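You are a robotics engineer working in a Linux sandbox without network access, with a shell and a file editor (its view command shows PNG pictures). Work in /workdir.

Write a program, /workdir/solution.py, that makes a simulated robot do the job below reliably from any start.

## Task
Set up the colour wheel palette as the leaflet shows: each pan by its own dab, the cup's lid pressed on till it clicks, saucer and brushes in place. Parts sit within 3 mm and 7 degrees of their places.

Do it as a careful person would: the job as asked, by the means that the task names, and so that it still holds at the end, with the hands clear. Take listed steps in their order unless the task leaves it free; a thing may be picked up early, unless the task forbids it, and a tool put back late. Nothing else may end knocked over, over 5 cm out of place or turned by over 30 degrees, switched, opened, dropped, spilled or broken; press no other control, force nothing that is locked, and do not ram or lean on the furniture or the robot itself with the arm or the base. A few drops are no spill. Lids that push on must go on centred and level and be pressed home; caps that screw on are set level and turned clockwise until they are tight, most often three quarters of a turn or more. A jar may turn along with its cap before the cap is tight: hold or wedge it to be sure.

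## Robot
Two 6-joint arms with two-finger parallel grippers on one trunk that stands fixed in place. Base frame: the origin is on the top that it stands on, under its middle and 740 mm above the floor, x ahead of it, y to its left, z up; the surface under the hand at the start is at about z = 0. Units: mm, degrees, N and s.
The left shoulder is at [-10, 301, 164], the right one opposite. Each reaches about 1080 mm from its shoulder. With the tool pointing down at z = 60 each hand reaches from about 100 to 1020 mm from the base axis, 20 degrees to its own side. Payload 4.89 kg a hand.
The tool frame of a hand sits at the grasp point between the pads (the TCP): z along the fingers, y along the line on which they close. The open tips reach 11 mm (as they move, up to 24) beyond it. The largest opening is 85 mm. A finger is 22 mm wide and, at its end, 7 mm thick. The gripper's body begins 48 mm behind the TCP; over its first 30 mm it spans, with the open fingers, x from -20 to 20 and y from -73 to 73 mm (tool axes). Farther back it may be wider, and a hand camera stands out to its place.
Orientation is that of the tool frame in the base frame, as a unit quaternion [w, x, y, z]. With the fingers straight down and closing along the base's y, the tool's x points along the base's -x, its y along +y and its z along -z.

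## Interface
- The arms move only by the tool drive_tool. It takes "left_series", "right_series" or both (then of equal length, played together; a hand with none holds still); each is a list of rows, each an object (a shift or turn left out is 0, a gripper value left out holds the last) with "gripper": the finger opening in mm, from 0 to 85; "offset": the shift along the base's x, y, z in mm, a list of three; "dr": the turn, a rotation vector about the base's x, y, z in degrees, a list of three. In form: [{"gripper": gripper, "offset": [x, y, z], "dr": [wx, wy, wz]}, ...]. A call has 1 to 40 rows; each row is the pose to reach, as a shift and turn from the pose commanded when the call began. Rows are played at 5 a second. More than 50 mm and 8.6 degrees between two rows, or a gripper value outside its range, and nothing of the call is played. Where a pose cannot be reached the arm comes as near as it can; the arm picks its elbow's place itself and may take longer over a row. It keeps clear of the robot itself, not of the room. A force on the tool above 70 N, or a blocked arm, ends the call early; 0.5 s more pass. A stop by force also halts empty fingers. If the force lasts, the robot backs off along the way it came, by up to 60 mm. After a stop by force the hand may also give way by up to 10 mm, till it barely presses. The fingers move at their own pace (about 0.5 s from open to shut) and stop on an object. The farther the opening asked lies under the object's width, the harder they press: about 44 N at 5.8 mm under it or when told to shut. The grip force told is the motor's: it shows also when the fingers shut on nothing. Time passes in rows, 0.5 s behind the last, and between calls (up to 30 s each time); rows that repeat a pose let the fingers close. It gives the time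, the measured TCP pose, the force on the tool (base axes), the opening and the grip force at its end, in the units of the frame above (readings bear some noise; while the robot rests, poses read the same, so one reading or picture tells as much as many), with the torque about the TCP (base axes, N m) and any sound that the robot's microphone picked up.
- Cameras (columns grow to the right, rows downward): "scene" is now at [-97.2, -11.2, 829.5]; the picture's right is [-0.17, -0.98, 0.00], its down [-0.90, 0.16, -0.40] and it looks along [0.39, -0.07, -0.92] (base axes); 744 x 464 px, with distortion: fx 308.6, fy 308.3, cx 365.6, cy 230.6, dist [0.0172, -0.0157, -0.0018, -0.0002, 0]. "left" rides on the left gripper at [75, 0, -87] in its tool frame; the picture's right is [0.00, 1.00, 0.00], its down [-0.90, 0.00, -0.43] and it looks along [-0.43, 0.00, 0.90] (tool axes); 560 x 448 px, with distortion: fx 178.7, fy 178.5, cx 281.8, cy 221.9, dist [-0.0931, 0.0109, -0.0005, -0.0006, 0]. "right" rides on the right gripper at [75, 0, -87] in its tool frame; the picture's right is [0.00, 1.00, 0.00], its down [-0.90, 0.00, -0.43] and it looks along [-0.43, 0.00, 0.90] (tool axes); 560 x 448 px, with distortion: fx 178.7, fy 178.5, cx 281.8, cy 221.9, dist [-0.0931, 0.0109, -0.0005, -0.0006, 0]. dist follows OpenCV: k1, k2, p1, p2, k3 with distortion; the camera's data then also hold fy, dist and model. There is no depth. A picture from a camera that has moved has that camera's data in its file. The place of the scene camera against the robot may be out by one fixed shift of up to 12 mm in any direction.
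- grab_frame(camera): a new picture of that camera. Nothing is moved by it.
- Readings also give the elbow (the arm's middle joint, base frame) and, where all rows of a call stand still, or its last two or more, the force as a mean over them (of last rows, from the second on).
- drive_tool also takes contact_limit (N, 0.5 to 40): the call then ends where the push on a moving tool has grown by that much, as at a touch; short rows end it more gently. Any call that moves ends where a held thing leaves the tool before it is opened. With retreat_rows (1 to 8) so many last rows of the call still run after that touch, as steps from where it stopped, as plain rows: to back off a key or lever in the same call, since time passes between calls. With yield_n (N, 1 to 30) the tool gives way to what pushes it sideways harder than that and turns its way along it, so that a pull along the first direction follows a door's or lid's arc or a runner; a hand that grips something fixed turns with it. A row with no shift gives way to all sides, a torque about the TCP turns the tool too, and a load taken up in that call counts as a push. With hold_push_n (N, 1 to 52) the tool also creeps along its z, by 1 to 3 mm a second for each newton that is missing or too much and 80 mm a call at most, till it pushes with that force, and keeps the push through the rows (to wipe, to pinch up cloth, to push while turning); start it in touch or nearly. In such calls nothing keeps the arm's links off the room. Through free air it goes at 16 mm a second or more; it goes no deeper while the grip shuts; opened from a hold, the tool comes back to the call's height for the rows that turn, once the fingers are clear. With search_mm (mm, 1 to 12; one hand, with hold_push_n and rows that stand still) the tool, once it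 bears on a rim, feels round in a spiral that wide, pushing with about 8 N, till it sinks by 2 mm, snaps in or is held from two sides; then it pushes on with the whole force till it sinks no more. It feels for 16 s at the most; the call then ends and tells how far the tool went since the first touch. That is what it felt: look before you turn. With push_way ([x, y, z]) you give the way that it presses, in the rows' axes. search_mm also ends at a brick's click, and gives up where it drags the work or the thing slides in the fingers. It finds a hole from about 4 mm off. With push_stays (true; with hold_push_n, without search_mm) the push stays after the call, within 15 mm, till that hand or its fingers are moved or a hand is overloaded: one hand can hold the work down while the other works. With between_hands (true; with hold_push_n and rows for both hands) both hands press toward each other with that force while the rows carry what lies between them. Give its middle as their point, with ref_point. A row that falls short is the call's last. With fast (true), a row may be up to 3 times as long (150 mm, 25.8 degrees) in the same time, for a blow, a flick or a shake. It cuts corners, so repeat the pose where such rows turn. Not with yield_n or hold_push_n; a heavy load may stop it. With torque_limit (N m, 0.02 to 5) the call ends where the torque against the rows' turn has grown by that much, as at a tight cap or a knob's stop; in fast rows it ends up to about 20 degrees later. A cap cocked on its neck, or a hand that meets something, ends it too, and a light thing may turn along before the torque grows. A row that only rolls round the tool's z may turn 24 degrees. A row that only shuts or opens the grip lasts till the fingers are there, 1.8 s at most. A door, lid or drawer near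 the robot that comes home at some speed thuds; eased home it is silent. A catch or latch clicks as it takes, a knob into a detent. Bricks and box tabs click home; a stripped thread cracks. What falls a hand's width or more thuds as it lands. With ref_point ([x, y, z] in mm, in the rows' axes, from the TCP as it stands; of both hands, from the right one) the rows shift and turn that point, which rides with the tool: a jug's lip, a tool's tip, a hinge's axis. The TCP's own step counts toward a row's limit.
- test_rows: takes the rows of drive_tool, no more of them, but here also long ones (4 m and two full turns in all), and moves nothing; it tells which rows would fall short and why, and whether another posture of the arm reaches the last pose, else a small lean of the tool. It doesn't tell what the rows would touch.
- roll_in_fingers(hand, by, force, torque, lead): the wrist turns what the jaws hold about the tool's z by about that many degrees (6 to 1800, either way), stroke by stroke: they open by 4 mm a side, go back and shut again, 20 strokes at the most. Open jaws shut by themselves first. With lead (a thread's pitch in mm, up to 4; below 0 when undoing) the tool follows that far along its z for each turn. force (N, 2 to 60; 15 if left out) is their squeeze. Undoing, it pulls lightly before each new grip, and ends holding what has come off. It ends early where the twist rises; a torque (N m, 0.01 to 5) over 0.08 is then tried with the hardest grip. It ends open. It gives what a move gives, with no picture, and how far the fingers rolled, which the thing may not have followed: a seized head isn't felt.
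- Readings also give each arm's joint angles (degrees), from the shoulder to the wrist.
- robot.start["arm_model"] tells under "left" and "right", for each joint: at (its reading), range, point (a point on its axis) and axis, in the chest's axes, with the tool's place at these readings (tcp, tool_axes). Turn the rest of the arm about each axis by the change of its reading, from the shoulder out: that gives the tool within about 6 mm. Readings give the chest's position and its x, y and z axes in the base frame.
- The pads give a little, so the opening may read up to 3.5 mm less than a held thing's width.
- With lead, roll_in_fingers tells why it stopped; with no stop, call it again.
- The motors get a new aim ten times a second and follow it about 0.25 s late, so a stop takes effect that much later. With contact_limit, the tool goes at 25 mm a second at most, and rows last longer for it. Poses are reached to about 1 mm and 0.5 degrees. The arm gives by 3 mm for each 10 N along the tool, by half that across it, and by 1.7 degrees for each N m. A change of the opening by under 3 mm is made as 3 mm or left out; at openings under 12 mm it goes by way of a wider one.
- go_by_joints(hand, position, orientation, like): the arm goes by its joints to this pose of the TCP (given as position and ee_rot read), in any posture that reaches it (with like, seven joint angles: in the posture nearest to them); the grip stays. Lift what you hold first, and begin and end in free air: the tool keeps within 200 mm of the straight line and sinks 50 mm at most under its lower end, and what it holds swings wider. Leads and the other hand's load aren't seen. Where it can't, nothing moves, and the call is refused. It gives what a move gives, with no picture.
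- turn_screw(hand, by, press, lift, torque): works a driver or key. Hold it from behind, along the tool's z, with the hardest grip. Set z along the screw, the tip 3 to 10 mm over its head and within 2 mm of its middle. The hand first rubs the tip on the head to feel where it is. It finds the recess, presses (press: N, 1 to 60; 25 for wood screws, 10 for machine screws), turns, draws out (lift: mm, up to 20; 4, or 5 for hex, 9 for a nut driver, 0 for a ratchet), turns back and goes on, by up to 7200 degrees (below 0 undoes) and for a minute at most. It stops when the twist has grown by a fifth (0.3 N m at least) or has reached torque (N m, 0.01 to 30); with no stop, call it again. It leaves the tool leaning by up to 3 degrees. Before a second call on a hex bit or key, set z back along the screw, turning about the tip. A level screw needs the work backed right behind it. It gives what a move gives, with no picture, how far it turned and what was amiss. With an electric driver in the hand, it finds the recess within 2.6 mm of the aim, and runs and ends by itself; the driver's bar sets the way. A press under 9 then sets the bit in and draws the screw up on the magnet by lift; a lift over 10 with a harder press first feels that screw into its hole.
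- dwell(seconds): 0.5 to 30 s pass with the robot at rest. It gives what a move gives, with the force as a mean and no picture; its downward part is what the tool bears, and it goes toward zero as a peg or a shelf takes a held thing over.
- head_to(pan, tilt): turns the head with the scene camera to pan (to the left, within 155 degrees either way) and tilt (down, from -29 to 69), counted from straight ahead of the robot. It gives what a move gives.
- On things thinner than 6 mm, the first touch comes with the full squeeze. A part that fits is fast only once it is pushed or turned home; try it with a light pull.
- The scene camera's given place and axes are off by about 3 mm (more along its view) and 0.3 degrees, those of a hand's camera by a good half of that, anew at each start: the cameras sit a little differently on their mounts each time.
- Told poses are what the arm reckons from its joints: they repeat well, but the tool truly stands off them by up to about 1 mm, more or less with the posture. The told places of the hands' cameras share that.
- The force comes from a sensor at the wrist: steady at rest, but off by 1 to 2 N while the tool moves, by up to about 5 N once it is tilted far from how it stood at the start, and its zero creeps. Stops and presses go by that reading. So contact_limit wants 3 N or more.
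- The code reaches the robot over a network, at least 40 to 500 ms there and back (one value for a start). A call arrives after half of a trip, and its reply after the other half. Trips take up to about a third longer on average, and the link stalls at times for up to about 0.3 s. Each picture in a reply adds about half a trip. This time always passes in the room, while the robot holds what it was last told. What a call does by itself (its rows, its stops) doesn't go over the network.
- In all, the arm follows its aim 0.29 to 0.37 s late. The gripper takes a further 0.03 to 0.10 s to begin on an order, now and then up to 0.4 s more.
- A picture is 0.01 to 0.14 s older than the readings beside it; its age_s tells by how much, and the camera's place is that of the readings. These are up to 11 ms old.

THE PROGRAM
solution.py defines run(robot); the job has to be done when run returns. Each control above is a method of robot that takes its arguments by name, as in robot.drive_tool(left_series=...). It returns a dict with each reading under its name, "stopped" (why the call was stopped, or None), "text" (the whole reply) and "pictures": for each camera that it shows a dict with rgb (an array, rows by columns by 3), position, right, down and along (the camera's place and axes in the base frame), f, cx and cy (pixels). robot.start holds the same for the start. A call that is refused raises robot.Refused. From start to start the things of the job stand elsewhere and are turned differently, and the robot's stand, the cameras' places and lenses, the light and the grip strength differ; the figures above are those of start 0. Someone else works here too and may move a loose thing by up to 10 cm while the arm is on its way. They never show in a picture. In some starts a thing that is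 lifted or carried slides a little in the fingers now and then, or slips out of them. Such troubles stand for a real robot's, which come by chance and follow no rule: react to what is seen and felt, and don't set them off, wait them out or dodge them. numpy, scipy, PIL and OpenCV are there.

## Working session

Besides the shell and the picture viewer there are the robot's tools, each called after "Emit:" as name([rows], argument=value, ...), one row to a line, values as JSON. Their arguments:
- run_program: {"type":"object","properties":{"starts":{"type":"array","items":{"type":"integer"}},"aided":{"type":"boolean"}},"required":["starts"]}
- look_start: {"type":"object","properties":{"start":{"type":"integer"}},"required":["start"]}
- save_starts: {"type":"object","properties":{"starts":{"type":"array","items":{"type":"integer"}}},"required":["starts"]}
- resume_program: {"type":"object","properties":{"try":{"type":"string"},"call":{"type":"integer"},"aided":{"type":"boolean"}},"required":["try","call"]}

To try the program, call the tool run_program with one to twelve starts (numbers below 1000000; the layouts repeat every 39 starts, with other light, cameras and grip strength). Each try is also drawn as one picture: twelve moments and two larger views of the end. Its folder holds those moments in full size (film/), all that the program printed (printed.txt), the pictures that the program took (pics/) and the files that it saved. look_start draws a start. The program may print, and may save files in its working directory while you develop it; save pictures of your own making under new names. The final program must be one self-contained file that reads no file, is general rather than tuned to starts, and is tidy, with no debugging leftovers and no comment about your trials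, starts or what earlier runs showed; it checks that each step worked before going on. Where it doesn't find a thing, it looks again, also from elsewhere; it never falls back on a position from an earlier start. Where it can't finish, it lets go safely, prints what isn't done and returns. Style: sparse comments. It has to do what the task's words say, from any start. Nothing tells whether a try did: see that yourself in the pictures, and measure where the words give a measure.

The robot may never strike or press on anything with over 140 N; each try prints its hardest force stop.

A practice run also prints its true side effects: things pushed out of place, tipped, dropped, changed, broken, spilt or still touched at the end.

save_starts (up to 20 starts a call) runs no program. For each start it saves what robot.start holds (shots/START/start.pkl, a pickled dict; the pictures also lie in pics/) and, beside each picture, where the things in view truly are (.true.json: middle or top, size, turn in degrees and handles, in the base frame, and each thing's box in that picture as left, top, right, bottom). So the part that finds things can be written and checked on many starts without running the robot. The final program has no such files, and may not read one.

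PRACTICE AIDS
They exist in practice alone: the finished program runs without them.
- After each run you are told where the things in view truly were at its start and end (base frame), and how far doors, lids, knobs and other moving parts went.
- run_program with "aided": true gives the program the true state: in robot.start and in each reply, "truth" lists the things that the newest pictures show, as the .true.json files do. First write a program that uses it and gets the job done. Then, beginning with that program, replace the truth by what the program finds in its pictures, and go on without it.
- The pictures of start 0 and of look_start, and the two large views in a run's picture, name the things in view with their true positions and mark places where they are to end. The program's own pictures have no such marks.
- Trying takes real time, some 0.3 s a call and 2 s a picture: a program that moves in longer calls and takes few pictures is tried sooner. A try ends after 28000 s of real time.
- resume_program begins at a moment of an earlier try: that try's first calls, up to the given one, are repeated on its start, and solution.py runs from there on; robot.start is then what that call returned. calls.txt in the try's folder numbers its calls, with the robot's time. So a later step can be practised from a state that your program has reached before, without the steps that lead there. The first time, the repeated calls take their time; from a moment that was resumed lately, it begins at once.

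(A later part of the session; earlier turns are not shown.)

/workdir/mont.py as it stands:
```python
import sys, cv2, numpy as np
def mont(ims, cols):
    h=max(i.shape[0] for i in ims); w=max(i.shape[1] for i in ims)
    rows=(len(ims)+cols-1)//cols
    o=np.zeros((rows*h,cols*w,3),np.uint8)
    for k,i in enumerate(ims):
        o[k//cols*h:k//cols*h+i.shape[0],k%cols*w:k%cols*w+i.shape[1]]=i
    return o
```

View /workdir/tmp/a.png

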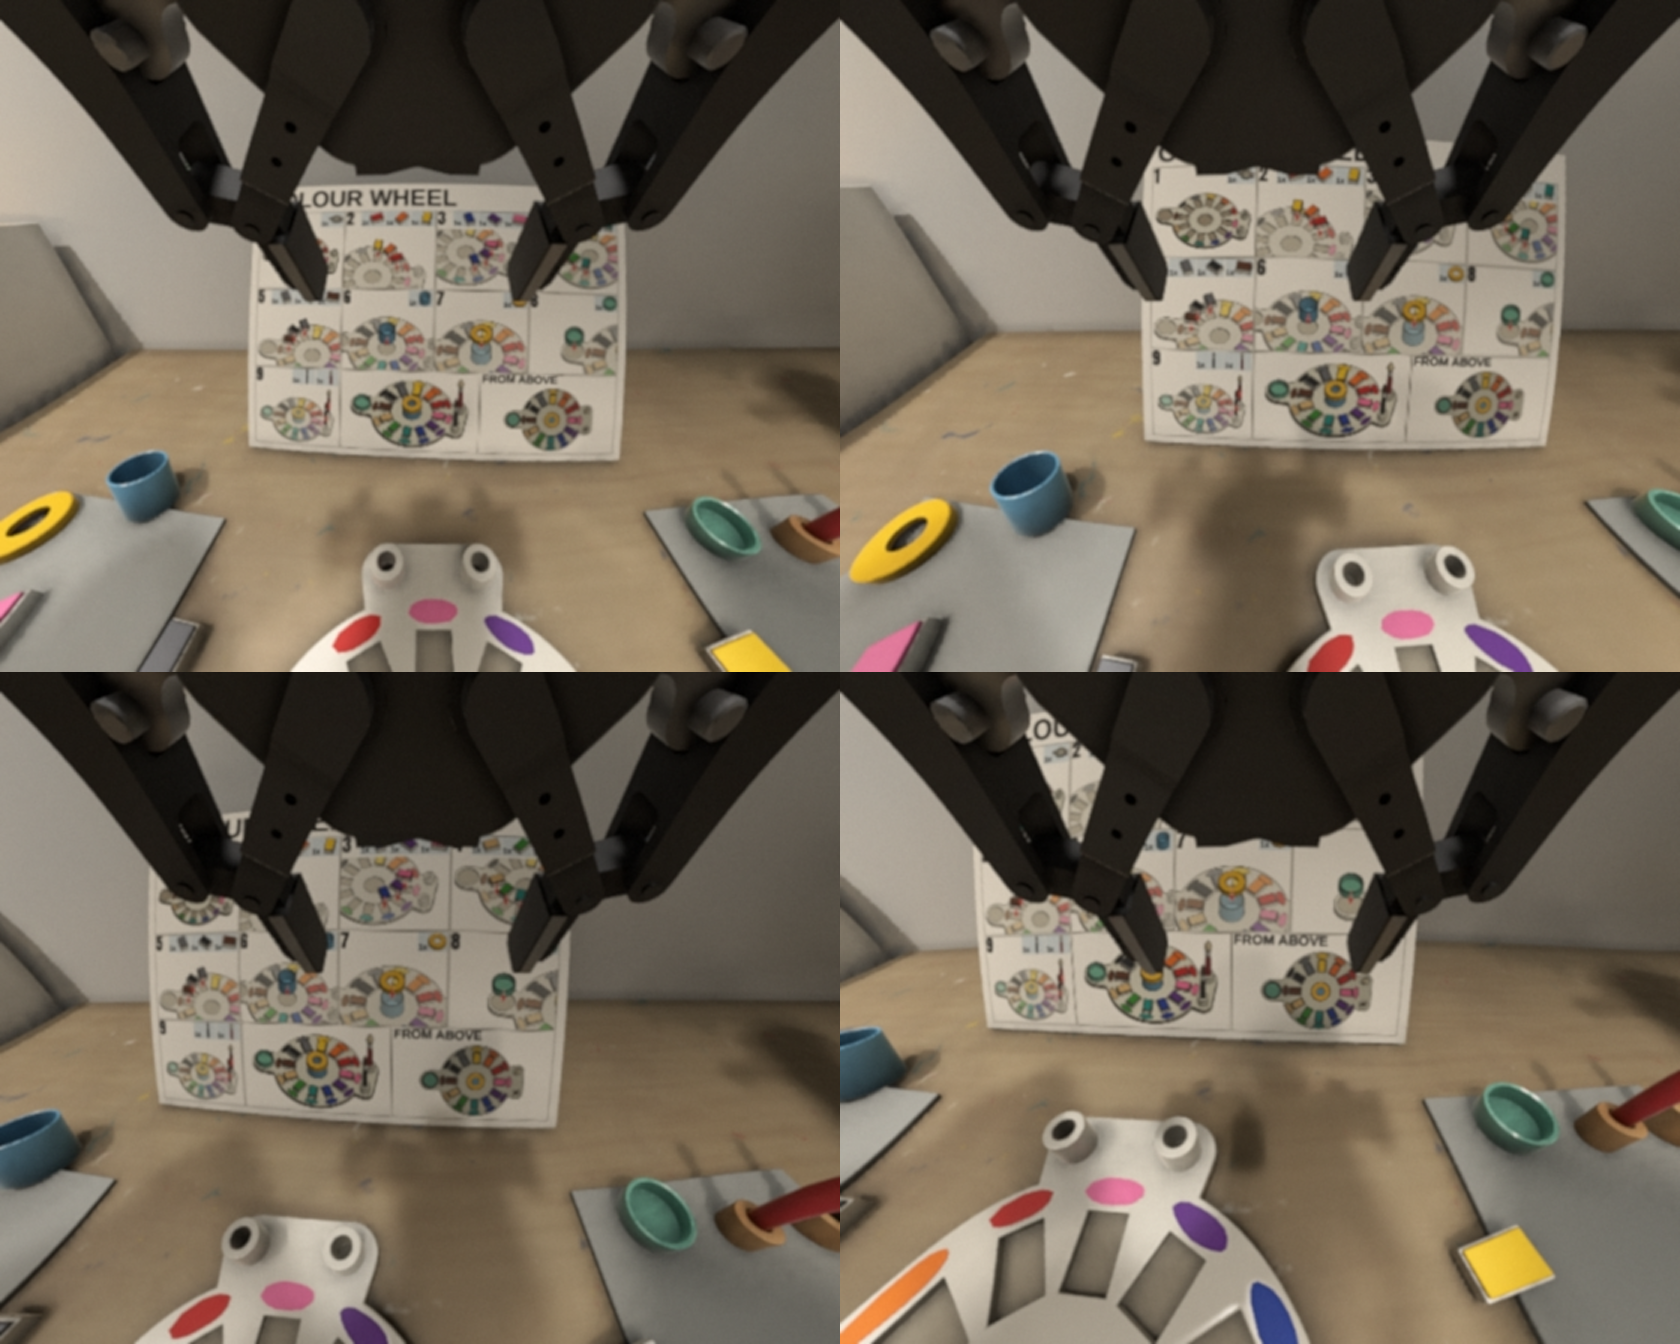

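View /workdir/tmp/b.png

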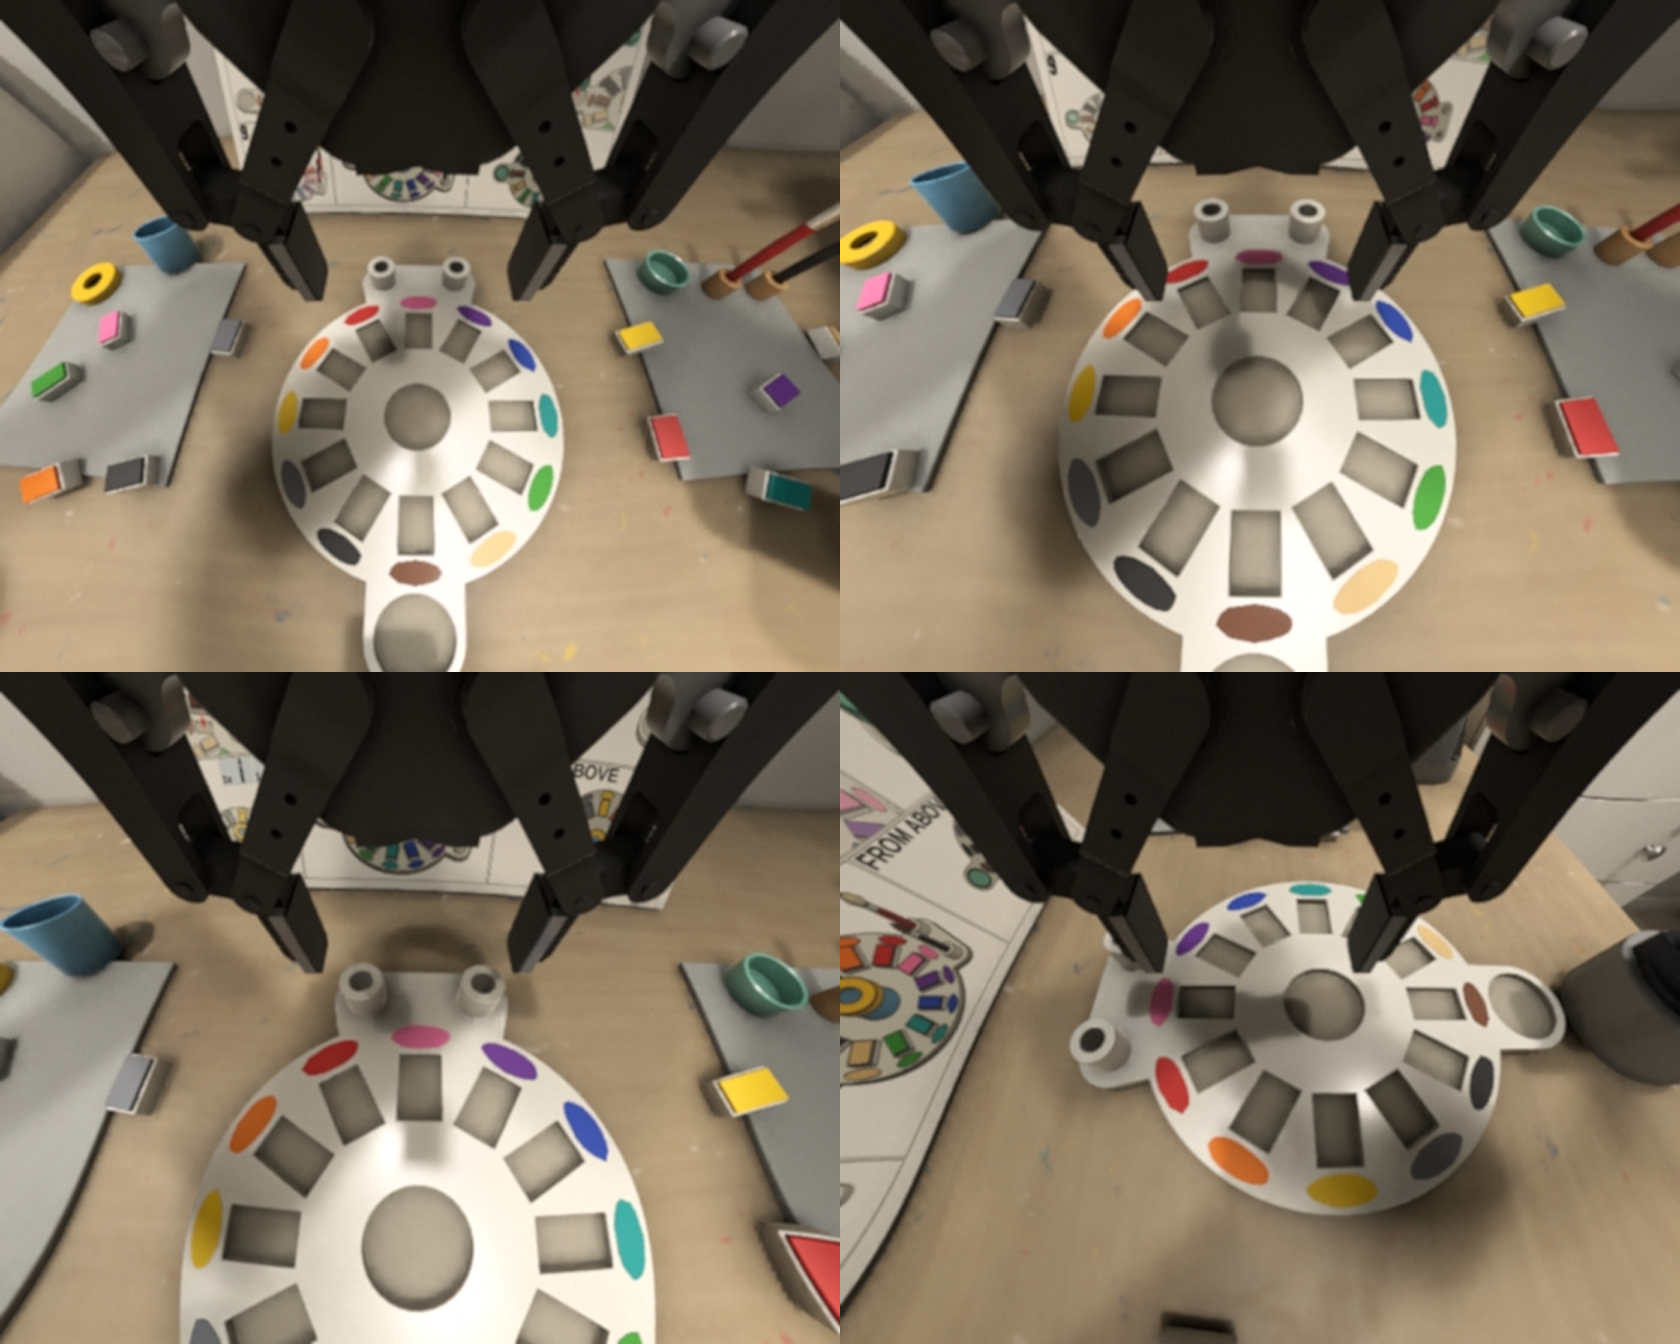

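View /workdir/tmp/c.png

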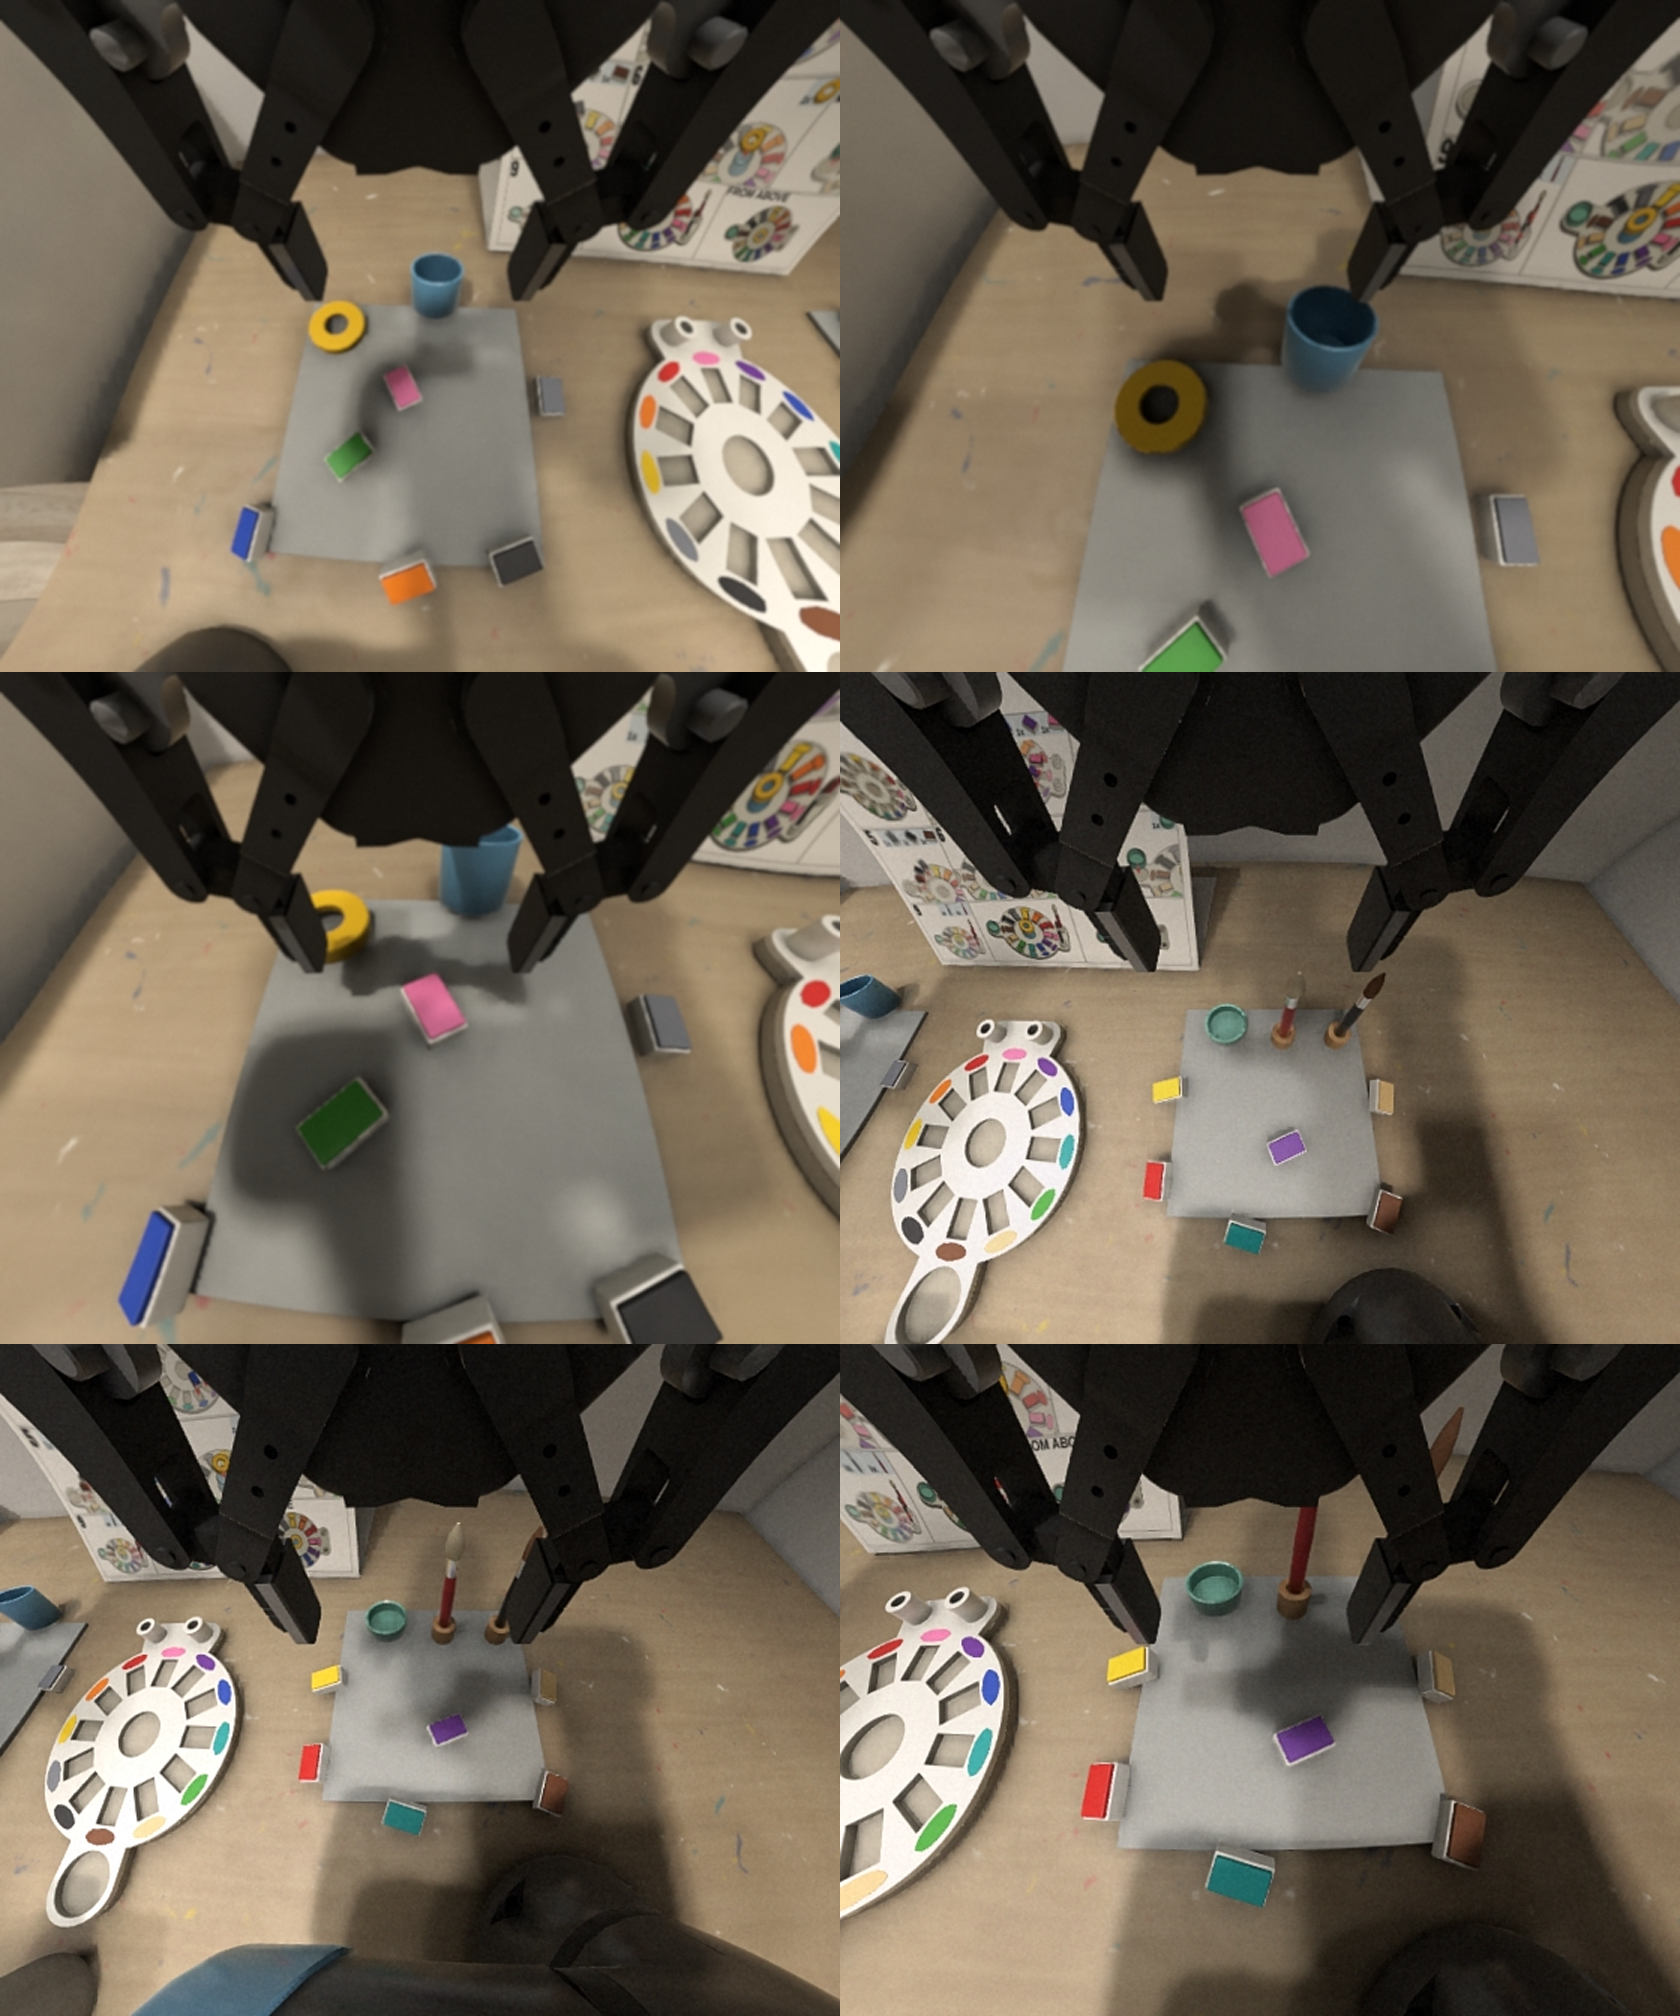

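```bash
cd /workdir; cat > cam.py <<'E'
import numpy as np, cv2
class Cam:
    def __init__(s,p):
        s.rgb=p.get('rgb'); s.o=np.array(p['position'],float)
        M=np.array([p['right'],p['down'],p['along']],float)
        u,_,v=np.linalg.svd(M); s.R=u@v
        s.K=np.array([[p['f'],0,p['cx']],[0,p.get('fy',p['f']),p['cy']],[0,0,1.]]); s.d=np.array(p.get('dist',[0]*5),float)
    def proj(s,P):
        P=np.asarray(P,float); c=(P-s.o)@s.R.T
        z=np.maximum(c[...,2],1e-3); x=c[...,0]/z; y=c[...,1]/z; r=x*x+y*y
        k1,k2,p1,p2,k3=s.d; f=1+r*(k1+r*(k2+r*k3))
        u=x*f+2*p1*x*y+p2*(r+2*x*x); v=y*f+p1*(r+2*y*y)+2*p2*x*y
        return np.stack([u*s.K[0,0]+s.K[0,2],v*s.K[1,1]+s.K[1,2]],-1)
    def ray(s,uv):
        uv=np.asarray(uv,float); n=cv2.undistortPointsIter(uv.reshape(-1,1,2),s.K,s.d,None,None,(3,50,1e-7)).reshape(uv.shape)
        d=np.concatenate([n,np.ones(n.shape[:-1]+(1,))],-1)@s.R
        return d/np.linalg.norm(d,axis=-1,keepdims=True)
    def onz(s,uv,z):
        d=s.ray(uv); return s.o+d*((z-s.o[2])/d[...,2:3])
    def rect(s,c,ex,ey,w,h,res):
        a=(np.arange(int(w/res))+.5)*res-w/2; b=(np.arange(int(h/res))+.5)*res-h/2
        P=np.array(c,float)+a[None,:,None]*np.array(ex,float)+b[:,None,None]*np.array(ey,float)
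        uv=s.proj(P).astype(np.float32)
        return cv2.remap(s.rgb,uv[...,0],uv[...,1],cv2.INTER_CUBIC)
def tri(cams,uvs):
    A=np.zeros((3,3));b=np.zeros(3)
    for c,u in zip(cams,uvs):
        d=c.ray(np.array(u,float)); M=np.eye(3)-np.outer(d,d); A+=M;b+=M@c.o
    return np.linalg.solve(A,b)
E
python3 -c "
import pickle,cv2
from mont import *
from cam import *
L=pickle.load(open('runs/004_start0/log.pkl','rb'))
C=[Cam(l['pic']) for l in L]
for i,c in enumerate(C): print(i,c.o)
# triangulate dabs
def blobs(c,z):
    im=c.rect([243,-9,z],[0,-1,0],[-1,0,0],260,260,.5)
    hsv=cv2.cvtColor(im,cv2.COLOR_RGB2HSV)
    m=(hsv[...,1]>120).astype(np.uint8)
    n,lab,st,ce=cv2.connectedComponentsWithStats(m)
    out={}
    for k in range(1,n):
        if 900<st[k,4]<2000:
            y=-9-((ce[k,0]+.5)*.5-130); x=243-((ce[k,1]+.5)*.5-130)
            a=int(round(np.degrees(np.arctan2(y+9,x-243))/30))%12
            if abs(np.hypot(x-243,y+9)-98)<8: out[a]=(x,y,st[k,4]/4)
    return out
B={i:blobs(C[i],14) for i in [6,7,8,9]}
for a in range(12):
    ids=[i for i in B if a in B[i]]
    if len(ids)>=2:
        print(a,ids,tri([C[i] for i in ids],[C[i].proj([*B[i][a][:2],14]) for i in ids]).round(1),[np.round(B[i][a],1).tolist() for i in ids])
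cv2.imwrite('tmp/a.png',mont([C[i].rect([226,-9,14],[0,-1,0],[-1,0,0],240,330,.3)[...,::-1] for i in [6,8]],2))
"
```

```text
0 [223.7  20.7 377.8]
1 [288.2   1.2 258.8]
2 [320.1  81.5 238.1]
3 [321.2 -90.  239.1]
4 [294.2 -88.5 177.6]
5 [294.6  62.5 178.3]
6 [203.9  -9.  217.2]
7 [205.3  -7.8 158.2]
8 [285.4  -7.4 157.7]
9 [278.5  67.3 156.9]
10 [253.8 280.4 237.9]
11 [344.5 300.9 167.4]
12 [253.8 301.3 137.4]
13 [ 255.  -299.8  306.5]
14 [ 175.4 -299.9  266.4]
15 [ 205.5 -298.7  186.7]
0 [8, 9] [337.5  -9.7  12.1] [[337.2, -9.6, 268.2], [336.3, -8.6, 263.0]]
1 [6, 7, 8, 9] [325.1  40.4  12.2] [[323.9, 39.5, 294.5], [324.2, 39.9, 321.0], [324.7, 39.8, 343.0], [323.9, 41.2, 327.8]]
2 [6, 7, 8, 9] [288.6  77.6  12.4] [[287.9, 76.4, 330.2], [288.2, 76.6, 349.0], [288.7, 76.6, 362.8], [288.0, 78.0, 352.5]]
3 [6, 7, 8, 9] [238.9  91.6  12.3] [[238.4, 90.2, 353.5], [238.9, 90.4, 367.5], [239.9, 90.5, 362.0], [238.6, 91.7, 365.5]]
8 [6, 7] [186.5 -94.4  12.2] [[186.5, -93.6, 250.5], [186.8, -93.4, 288.2]]
9 [6, 7, 8] [ 236.3 -108.3   12.9] [[236.0, -107.9, 239.2], [236.2, -107.6, 278.5], [236.7, -107.3, 293.2]]
10 [6, 7, 8, 9] [286.2 -95.9  12.3] [[285.6, -95.4, 234.0], [285.8, -95.2, 266.0], [286.2, -95.0, 282.8], [285.6, -93.1, 226.8]]
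```

View /workdir/tmp/a.png

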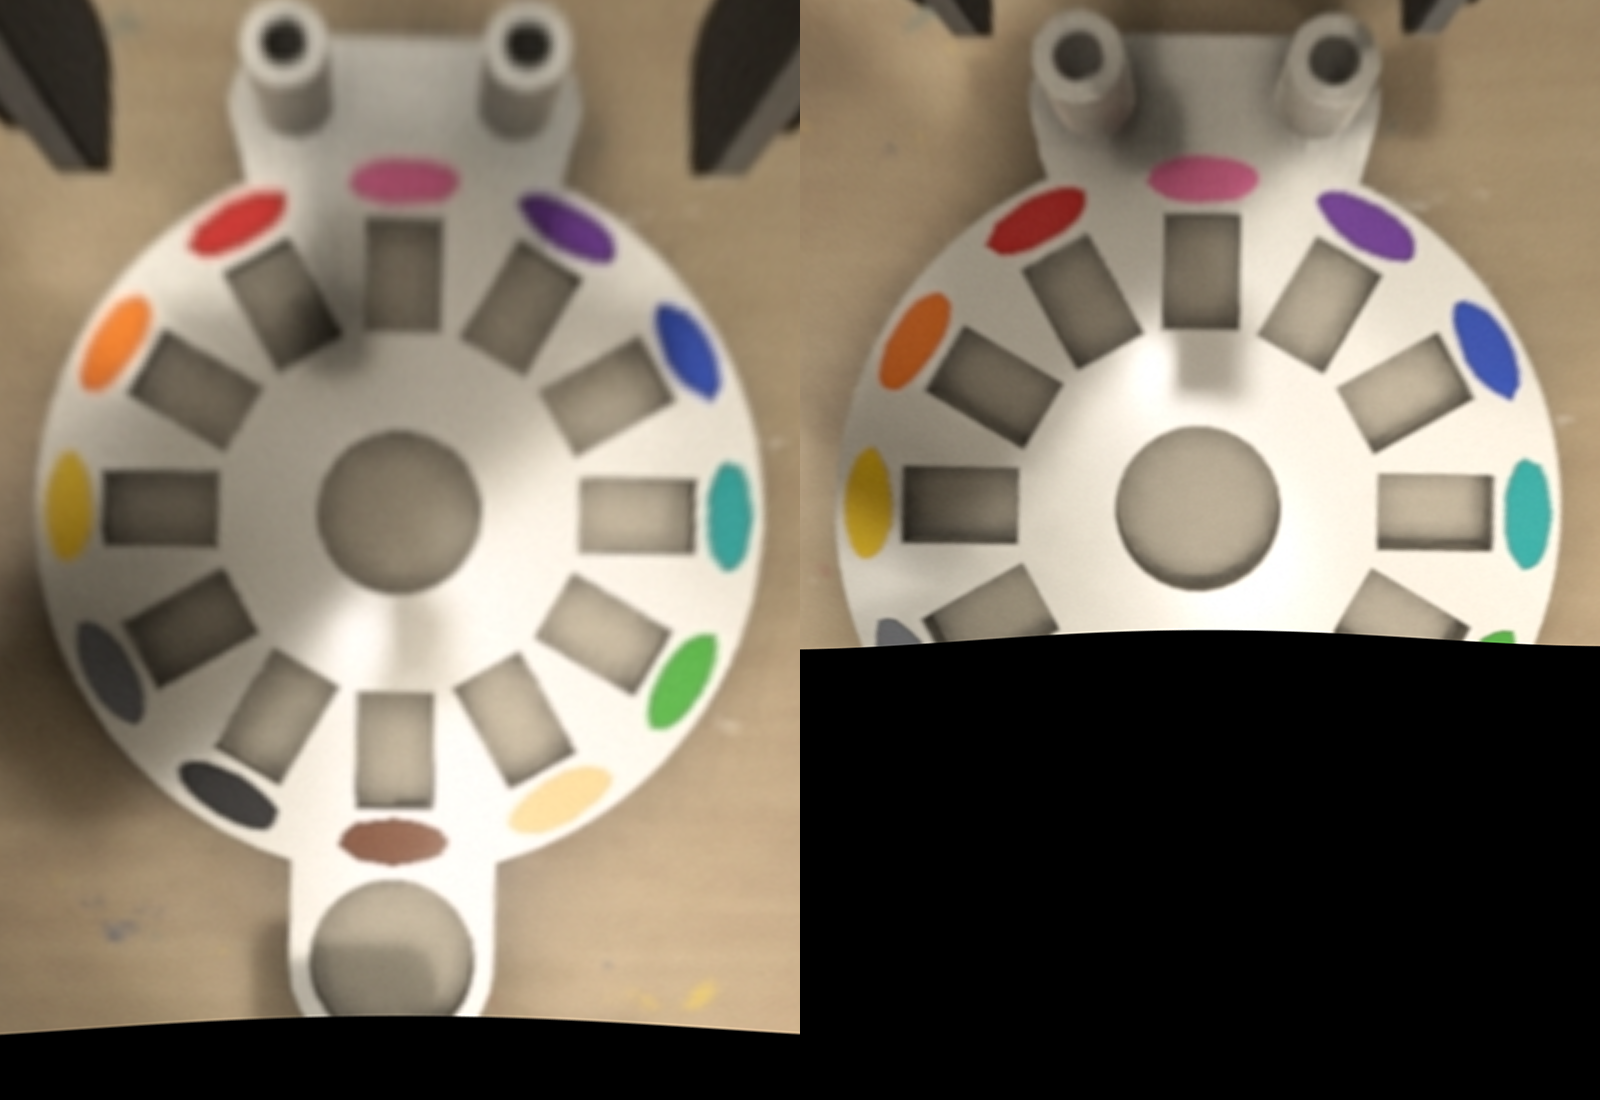

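```bash
cd /workdir; python3 -c "import torch" ; python3 -c "import sklearn"; python3 -c "import matplotlib; print('mpl')"; python3 -c "import skimage"; cat > base.py <<'E'
import numpy as np, pickle, time
from scipy.spatial.transform import Rotation as Rot
def quat(q): return Rot.from_quat([q[1],q[2],q[3],q[0]])
DOWN=Rot.from_matrix(np.diag([-1.,1,-1]))
def ori(yaw,pitch=0): return Rot.from_euler('z',yaw,degrees=True)*Rot.from_euler('y',pitch,degrees=True)*DOWN
class A:
    def __init__(s,r): s.r=r; s.last=r.start; s.n=0; s.log=[]
    def pose(s,h): return np.array(s.last[h+'_position']),quat(s.last[h+'_ee_rot'])
    def go(s,h,p,R,g=None,step=40,hold=0,**k):
        p0,R0=s.pose(h); d=np.array(p)-p0; w=(R*R0.inv()).as_rotvec(degrees=True)
        n=int(max(np.linalg.norm(d)/step,np.linalg.norm(w)/8))+1
        rows=[dict(offset=(d*i/n).tolist(),dr=(w*i/n).tolist()) for i in list(range(1,n+1))+[n]*hold]
        if g is not None:
            for r in rows: r['gripper']=g
        s.last=s.r.drive_tool(**{h+'_series':rows},**k)
        p1,R1=s.pose(h)
        print(h,np.round(p,1),'err',(p1-p).round(2),(R1*R.inv()).as_rotvec(degrees=True).round(2),s.last['stopped'],'F',s.last[h+'_contact_force'],s.last[h+'_wrist_torque'],'g',s.last[h+'_opening'],s.last[h+'_finger_force'],s.last['time_s'])
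    def rel(s,h,d=(0,0,0),w=(0,0,0),g=None,n=1,**k):
        p0,R0=s.pose(h)
        row=dict(offset=list(d),dr=list(w))
        if g is not None: row['gripper']=g
        s.last=s.r.drive_tool(**{h+'_series':[row]*n},**k)
        p1,R1=s.pose(h)
        print('rel',h,d,w,'->',(p1-p0).round(2),(R1*R0.inv()).as_rotvec(degrees=True).round(2),s.last['stopped'],'F',s.last[h+'_contact_force'],'g',s.last[h+'_opening'],s.last[h+'_finger_force'],s.last['time_s'])
    def pic(s,h):
        r=s.r.grab_frame(camera=h)
        s.log.append(dict(pic=r['pictures'][h],truth=r.get('truth'),hand=h,pose=(s.last.get(h+'_position'),s.last.get(h+'_ee_rot')),opening=s.last.get(h+'_opening')))
        return r
    def save(s): pickle.dump(s.log,open('log.pkl','wb'))
E
cp base.py solution.py; cat >> solution.py <<'E'
def run(robot):
    a=A(robot)
    a.go('left',[300,0,290],ori(0))
    a.go('left',[420,0,130],ori(0,-30)); a.pic('left')
    a.go('left',[450,-50,90],ori(0,-40)); a.pic('left')
    a.go('left',[450,70,90],ori(0,-40)); a.pic('left')
    a.go('left',[300,0,150],ori(0))
    a.rel('left');a.rel('left')
    for d in [(.3,0,0),(.3,0,0),(.3,0,0),(-.3,0,0),(-.3,0,0),(0,.5,0),(0,.5,0),(0,-.5,0),(0,-.5,0),(0,0,-1),(0,0,-1),(0,0,1),(0,0,-10),(0,0,-10),(0,0,20),(20,0,0),(-20,0,0),(0,20,0),(0,-20,0)]:
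        a.rel('left',d)
    a.rel('left',(0,0,0),(0,0,.5));a.rel('left',(0,0,0),(0,0,.5));a.rel('left',(0,0,0),(0,0,-.5))
    a.rel('left',(0,20,0),n=4);a.rel('left',(0,-20,0),n=4)
    def test(h,p,R):
        p0,R0=a.pose(h)
        t=time.time()
        rows=[dict(offset=[p[0]-p0[0],p[1]-p0[1],0],dr=(R*R0.inv()).as_rotvec(degrees=True).tolist()),dict(offset=(np.array(p)-p0).tolist(),dr=(R*R0.inv()).as_rotvec(degrees=True).tolist())]
        r=robot.test_rows(**{h+'_series':rows})
        print(h,p,{k:v for k,v in r.items() if k not in('truth','text')},round(time.time()-t,2))
        return r
    a.go('right',[500,-500,250],ori(0))
    print(test('left',[184,-418,30],ori(0))['text'])
    for p in [[184,-330,30],[175,-250,30],[250,-420,30],[175,-470,30],[200,400,30],[250,400,30],[270,400,30],[200,280,30],[180,250,30],[100,0,30],[70,0,30]]:
        test('left',p,ori(0)); test('left',p,ori(-90))
    a.save()
E
```

```text
Traceback (most recent call last):
  File "<string>", line 1, in <module>
    import torch
ModuleNotFoundError: No module named 'torch'
Traceback (most recent call last):
  File "<string>", line 1, in <module>
    import sklearn
ModuleNotFoundError: No module named 'sklearn'
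Traceback (most recent call last):
  File "<string>", line 1, in <module>
    import matplotlib; print('mpl')
    ^^^^^^^^^^^^^^^^^
ModuleNotFoundError: No module named 'matplotlib'
Traceback (most recent call last):
  File "<string>", line 1, in <module>
    import skimage
ModuleNotFoundError: No module named 'skimage'
```

Emit:
run_program(starts=[1])

```text
start 1: the program ran to its end; ended at 51 s after 58 calls; force stops 0; side effects: none; picture: runs/005_start1/film.png
truly, at the start (base frame, mm): colour wheel palette middle [302.0, -20.0, 18.0], turned -90.0 degrees; blue paint pan middle [207.0, 335.0, 14.0], turned 179.0 degrees; orange paint pan middle [188.0, 265.0, 14.0], turned 178.0 degrees; black paint pan middle [184.0, 213.0, 14.0], turned -28.0 degrees; green paint pan middle [257.0, 345.0, 14.0], turned 170.0 degrees; pink paint pan middle [300.0, 277.0, 14.0], turned 126.0 degrees; grey paint pan middle [248.0, 164.0, 11.0], turned -6.0 degrees; red paint pan middle [181.0, -208.0, 12.0], turned -81.0 degrees; teal paint pan middle [175.0, -315.0, 12.0], turned -138.0 degrees; brown paint pan middle [184.0, -418.0, 14.0], turned -80.0 degrees; yellow paint pan middle [324.0, -236.0, 14.0], turned 44.0 degrees; purple paint pan middle [287.0, -320.0, 14.0], turned -9.0 degrees; beige paint pan middle [307.0, -439.0, 11.0], turned -24.0 degrees; wash brush middle [362.0, -332.0, 76.0], turned -90.0 degrees; quill brush middle [362.0, -394.0, 76.0], turned -90.0 degrees; water cup middle [411.0, 231.0, 27.0], turned -64.0 degrees
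truly, at the end (base frame, mm): colour wheel palette middle [302.0, -20.0, 18.0], turned -90.0 degrees; blue paint pan middle [207.0, 335.0, 14.0], turned 179.0 degrees; orange paint pan middle [188.0, 265.0, 14.0], turned 178.0 degrees; black paint pan middle [184.0, 213.0, 14.0], turned -28.0 degrees; green paint pan middle [257.0, 345.0, 14.0], turned 170.0 degrees; pink paint pan middle [300.0, 277.0, 14.0], turned 126.0 degrees; grey paint pan middle [248.0, 164.0, 11.0], turned -6.0 degrees; red paint pan middle [181.0, -208.0, 12.0], turned -81.0 degrees; yellow paint pan middle [324.0, -236.0, 14.0], turned 44.0 degrees; purple paint pan middle [287.0, -320.0, 14.0], turned -9.0 degrees; beige paint pan middle [307.0, -439.0, 11.0], turned -24.0 degrees; wash brush middle [362.0, -332.0, 76.0], turned -90.0 degrees; quill brush middle [362.0, -394.0, 76.0], turned -90.0 degrees; water cup middle [411.0, 231.0, 27.0], turned -64.0 degrees; glazed saucer middle [397.0, -275.0, 15.0], turned 42.0 degrees; splash lid middle [390.0, 359.0, 12.0], turned -160.0 degrees
ould meet the robot's body; short by 33.0 mm and 0.0 degrees; no clear posture reaches the last pose from here; it does with the tool turned by [0.0, 15.0, 0.0] degrees about the base axes)", 'pictures': {}} 0.37
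left [200, 280, 30] {'stopped': None, 'left hand would fall short': "row 2 (row 2: the arm would meet the robot's body; short by 111.0 mm and 0.0 degrees; no clear posture reaches the last pose from here; it does with the tool turned by [11.0, 11.0, 0.0] degrees about the base axes)", 'pictures': {}} 0.4
left [200, 280, 30] {'stopped': None, 'left hand would fall short': "row 1, 2 (row 1: the arm would meet the robot's body; short by 11.0 mm and 3.0 degrees; no clear posture reaches the last pose from here; it does with the tool turned by [0.0, 15.0, 0.0] degrees about the base axes)", 'pictures': {}} 0.48
left [180, 250, 30] {'stopped': None, 'left hand would fall short': "row 2 (row 2: the arm would meet the robot's body; short by 97.0 mm and 0.0 degrees; no clear posture reaches the last pose from here; it does with the tool turned by [11.0, 11.0, 0.0] degrees about the base axes)", 'pictures': {}} 0.47
left [180, 250, 30] {'stopped': None, 'left hand would fall short': "row 2 (row 2: the arm would meet the robot's body; short by 118.0 mm and 0.0 degrees; no clear posture reaches the last pose from here; it does with the tool turned by [0.0, 15.0, 0.0] degrees about the base axes)", 'pictures': {}} 0.59
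left [100, 0, 30] {'stopped': None, 'left hand would fall short': "row 2 (row 2: the arm would meet the robot's body; short by 31.0 mm and 0.0 degrees; no clear posture reaches the last pose from here; it does with the tool turned by [-11.0, 11.0, 0.0] degrees about the base axes)", 'pictures': {}} 0.42
left [100, 0, 30] {'stopped': None, 'left hand would fall short': "row 2 (row 2: the arm would meet the robot's body; short by 31.0 mm and 0.0 degrees; no clear posture reaches the last pose from here)", 'pictures': {}} 0.49
left [70, 0, 30] {'stopped': None, 'left hand would fall short': "row 1, 2 (row 1: the arm would meet the robot's body; short by 10.0 mm and 0.0 degrees; no clear posture reaches the last pose from here; it does with the tool turned by [-30.0, 0.0, 0.0] degrees about the base axes)", 'pictures': {}} 0.85
left [70, 0, 30] {'stopped': None, 'left hand would fall short': "row 2 (row 2: the arm would meet the robot's body; short by 118.0 mm and 1.0 degrees; no clear posture reaches the last pose from here)", 'pictures': {}} 0.47
```

```bash
cd /workdir; cut -c1-260 runs/005_start1/printed.txt | sed "s/'stopped': None, 'left hand would fall short'//; s/, 'pictures': {}}//" | head -52;  python3 -c "
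import pickle,cv2
from mont import *
L=pickle.load(open('runs/005_start1/log.pkl','rb'))
ims=[cv2.resize(l['pic']['rgb'][::-1,::-1,::-1][100:330,100:460],None,fx=3,fy=3,interpolation=cv2.INTER_CUBIC) for l in L]
cv2.imwrite('tmp/a.png',mont(ims[1:3],1))
"
```

```text
left [300   0 290] err [-0.2 -0.   0.2] [-0.23 -0.23  0.  ] None F [0.4, -0.1, 0.0] [-0.02, 0.07, 0.01] g 85.1 0.0 1.8
left [420   0 130] err [-0.2 -0.3  0. ] [0.38 0.57 0.34] None F [1.6, 1.4, -1.2] [-0.25, 0.14, -0.09] g 85.1 0.0 4.0
left [450 -50  90] err [ 0.1 -0.5  0.1] [-0.22  0.01 -0.08] None F [2.7, 1.5, -0.5] [-0.22, 0.26, -0.14] g 85.1 0.1 5.8
left [450  70  90] err [ 0.2  0.4 -0.3] [ 0.01 -0.39 -0.36] None F [2.5, 1.0, -0.2] [-0.17, 0.27, -0.09] g 85.1 0.1 8.0
left [300   0 150] err [-0.4  0.3  0.2] [ 0.23 -0.34  0.  ] None F [0.4, 0.9, -0.7] [-0.14, 0.05, 0.0] g 85.1 0.1 10.6
rel left (0, 0, 0) (0, 0, 0) -> [ 0.5 -0.2 -0.1] [-0.    0.23  0.  ] None F [0.5, 0.8, -0.6] g 85.1 0.2 11.8
rel left (0, 0, 0) (0, 0, 0) -> [0. 0. 0.] [0. 0. 0.] None F [0.6, 0.9, -0.6] g 85.1 0.0 12.9
rel left (0.3, 0, 0) (0, 0, 0) -> [0. 0. 0.] [0. 0. 0.] None F [0.4, 1.0, -0.5] g 85.1 0.1 14.1
rel left (0.3, 0, 0) (0, 0, 0) -> [ 1.  -0.5  0. ] [0. 0. 0.] None F [0.5, 0.5, -0.7] g 85.1 0.0 15.2
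rel left (0.3, 0, 0) (0, 0, 0) -> [0.  0.  0.1] [0. 0. 0.] None F [0.7, 0.5, -0.9] g 85.1 0.0 16.3
rel left (-0.3, 0, 0) (0, 0, 0) -> [ 0.   0.  -0.1] [0. 0. 0.] None F [0.5, 0.5, -0.7] g 85.1 0.1 17.4
rel left (-0.3, 0, 0) (0, 0, 0) -> [-1.1  0.3 -0.1] [0. 0. 0.] None F [1.2, 0.4, -0.8] g 85.1 0.0 18.6
rel left (0, 0.5, 0) (0, 0, 0) -> [ 0.2  1.  -0.1] [0. 0. 0.] None F [0.8, 0.0, -0.9] g 85.1 0.0 19.8
rel left (0, 0.5, 0) (0, 0, 0) -> [0. 0. 0.] [0. 0. 0.] None F [1.0, 0.0, -0.7] g 85.1 0.1 21.0
rel left (0, -0.5, 0) (0, 0, 0) -> [0. 0. 0.] [0. 0. 0.] None F [0.9, -0.1, -0.8] g 85.1 0.1 22.1
rel left (0, -0.5, 0) (0, 0, 0) -> [-0.2 -0.8 -0.2] [0. 0. 0.] None F [0.8, -0.1, -1.2] g 85.1 0.2 23.2
rel left (0, 0, -1) (0, 0, 0) -> [ 0.  -0.2 -1.1] [0. 0. 0.] None F [0.6, 0.0, -0.8] g 85.1 0.2 24.4
rel left (0, 0, -1) (0, 0, 0) -> [ 0.   0.  -0.8] [0. 0. 0.] None F [0.5, 0.6, -0.7] g 85.1 0.1 25.5
rel left (0, 0, 1) (0, 0, 0) -> [0.1 0.1 1.1] [0. 0. 0.] None F [0.6, 0.2, -1.1] g 85.1 0.1 26.7
rel left (0, 0, -10) (0, 0, 0) -> [ 0.1 -0.2 -9.9] [0. 0. 0.] None F [1.2, 0.2, -0.3] g 85.1 0.0 27.9
rel left (0, 0, -10) (0, 0, 0) -> [  0.1  -0.1 -10.1] [0. 0. 0.] None F [0.8, 0.7, -0.1] g 85.1 0.1 29.0
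rel left (0, 0, 20) (0, 0, 0) -> [-0.1  0.1 20.1] [-0.11  0.   -0.  ] None F [0.1, -0.6, -0.7] g 85.1 0.0 30.1
rel left (20, 0, 0) (0, 0, 0) -> [20.6  0.7  0. ] [0.11 0.11 0.  ] None F [0.3, 1.0, -0.6] g 85.1 0.1 31.2
rel left (-20, 0, 0) (0, 0, 0) -> [-20.2   0.1  -0.2] [ 0.   -0.23 -0.  ] None F [1.1, 0.2, -0.5] g 85.1 0.1 32.4
rel left (0, 20, 0) (0, 0, 0) -> [ 0.  19.2  0.4] [-0.23  0.11 -0.  ] None F [1.2, -0.4, -1.0] g 85.1 0.1 33.6
rel left (0, -20, 0) (0, 0, 0) -> [ -0.1 -19.4  -0.5] [0.34 0.   0.  ] None F [0.5, -0.2, -0.4] g 85.1 0.0 34.7
rel left (0, 0, 0) (0, 0, 0.5) -> [0.  0.1 0.1] [-0.12 -0.    0.46] None F [0.4, 0.3, -0.5] g 85.1 0.0 35.9
rel left (0, 0, 0) (0, 0, 0.5) -> [0. 0. 0.] [-0.   -0.    0.57] None F [0.4, 0.3, -0.1] g 85.1 0.1 37.0
rel left (0, 0, 0) (0, 0, -0.5) -> [ 0.   0.  -0.1] [ 0.    0.   -0.69] None F [0.7, 0.6, -0.8] g 85.1 0.0 38.1
rel left (0, 20, 0) (0, 0, 0) -> [-0.2 19.3 -0.1] [-0.   -0.    0.11] None F [1.4, 0.2, -0.1] g 85.1 0.0 39.9
rel left (0, -20, 0) (0, 0, 0) -> [  0.1 -18.9   0.2] [0. 0. 0.] None F [0.5, 1.0, -0.1] g 85.1 0.1 41.6
right [ 500 -500  250] err [ 0.1  0.  -0.4] [-0.11 -0.11  0.  ] None F [-0.2, -0.8, 0.7] [0.12, -0.04, 0.0] g 85.1 0.1 43.1
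left [184, -418, 30] {: 'row 1, 2 (row 1: the arm would meet the other arm; short by 222.0 mm and 0.0 degrees; no clear posture reaches the last pose from here)' 0.72
left hand would fall short: row 1, 2 (row 1: the arm would meet the other arm; short by 222.0 mm and 0.0 degrees; no clear posture reaches the last pose from here)
left [184, -330, 30] {: 'row 1, 2 (row 1: the arm would meet the other arm; short by 138.0 mm and 0.0 degrees; no clear posture reaches the last pose from here)' 0.64
left [184, -330, 30] {: 'row 1, 2 (row 1: the arm would meet the other arm; short by 154.0 mm and 40.0 degrees; no clear posture reaches the last pose from here)' 0.69
left [175, -250, 30] {: 'row 1, 2 (row 1: the arm would meet the other arm; short by 73.0 mm and 0.0 degrees; no clear posture reaches the last pose from here)' 0.57
left [175, -250, 30] {: 'row 1, 2 (row 1: the arm would meet the other arm; short by 88.0 mm and 29.0 degrees; no clear posture reaches the last pose from here)' 0.66
left [250, -420, 30] {: 'row 1, 2 (row 1: the arm would meet the other arm; short by 190.0 mm and 0.0 degrees; no clear posture reaches the last pose from here; it does with the tool turned by [-11.0, 11.0, 0.0] deg
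left [250, -420, 30] {: 'row 1, 2 (row 1: the arm would meet the other arm; short by 171.0 mm and 37.0 degrees; no clear posture reaches the last pose from here; it does with the tool turned by [-11.0, 11.0, 0.0] de
left [175, -470, 30] {: 'row 1, 2 (row 1: the arm would meet the other arm; short by 274.0 mm and 0.0 degrees; no clear posture reaches the last pose from here)' 0.76
left [175, -470, 30] {: 'row 1, 2 (row 1: the arm would meet the other arm; short by 280.0 mm and 52.0 degrees; no clear posture reaches the last pose from here)' 0.85
left [200, 400, 30] {: "row 1, 2 (row 1: the arm would meet the robot's body; short by 86.0 mm and 0.0 degrees; no clear posture reaches the last pose from here; it does with the tool turned by [0.0, 30.0, 0.0] degr
left [200, 400, 30] {: "row 1, 2 (row 1: the arm would meet the robot's body; short by 108.0 mm and 23.0 degrees; no clear posture reaches the last pose from here)" 0.61
left [250, 400, 30] {: "row 2 (row 2: the arm would meet the robot's body; short by 90.0 mm and 0.0 degrees; no clear posture reaches the last pose from here; it does with the tool turned by [-11.0, 11.0, 0.0] degre
left [250, 400, 30] {: "row 1, 2 (row 1: the arm would meet the robot's body; short by 52.0 mm and 11.0 degrees; another posture of the arm reaches the last pose)" 0.47
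left [270, 400, 30] {: "row 2 (row 2: the arm would meet the robot's body; short by 33.0 mm and 0.0 degrees; no clear posture reaches the last pose from here; it does with the tool turned by [-11.0, 11.0, 0.0] degre
left [270, 400, 30] {: "row 2 (row 2: the arm would meet the robot's body; short by 33.0 mm and 0.0 degrees; no clear posture reaches the last pose from here; it does with the tool turned by [0.0, 15.0, 0.0] degrees
left [200, 280, 30] {: "row 2 (row 2: the arm would meet the robot's body; short by 111.0 mm and 0.0 degrees; no clear posture reaches the last pose from here; it does with the tool turned by [11.0, 11.0, 0.0] degre
left [200, 280, 30] {: "row 1, 2 (row 1: the arm would meet the robot's body; short by 11.0 mm and 3.0 degrees; no clear posture reaches the last pose from here; it does with the tool turned by [0.0, 15.0, 0.0] degr
left [180, 250, 30] {: "row 2 (row 2: the arm would meet the robot's body; short by 97.0 mm and 0.0 degrees; no clear posture reaches the last pose from here; it does with the tool turned by [11.0, 11.0, 0.0] degree
left [180, 250, 30] {: "row 2 (row 2: the arm would meet the robot's body; short by 118.0 mm and 0.0 degrees; no clear posture reaches the last pose from here; it does with the tool turned by [0.0, 15.0, 0.0] degree
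```

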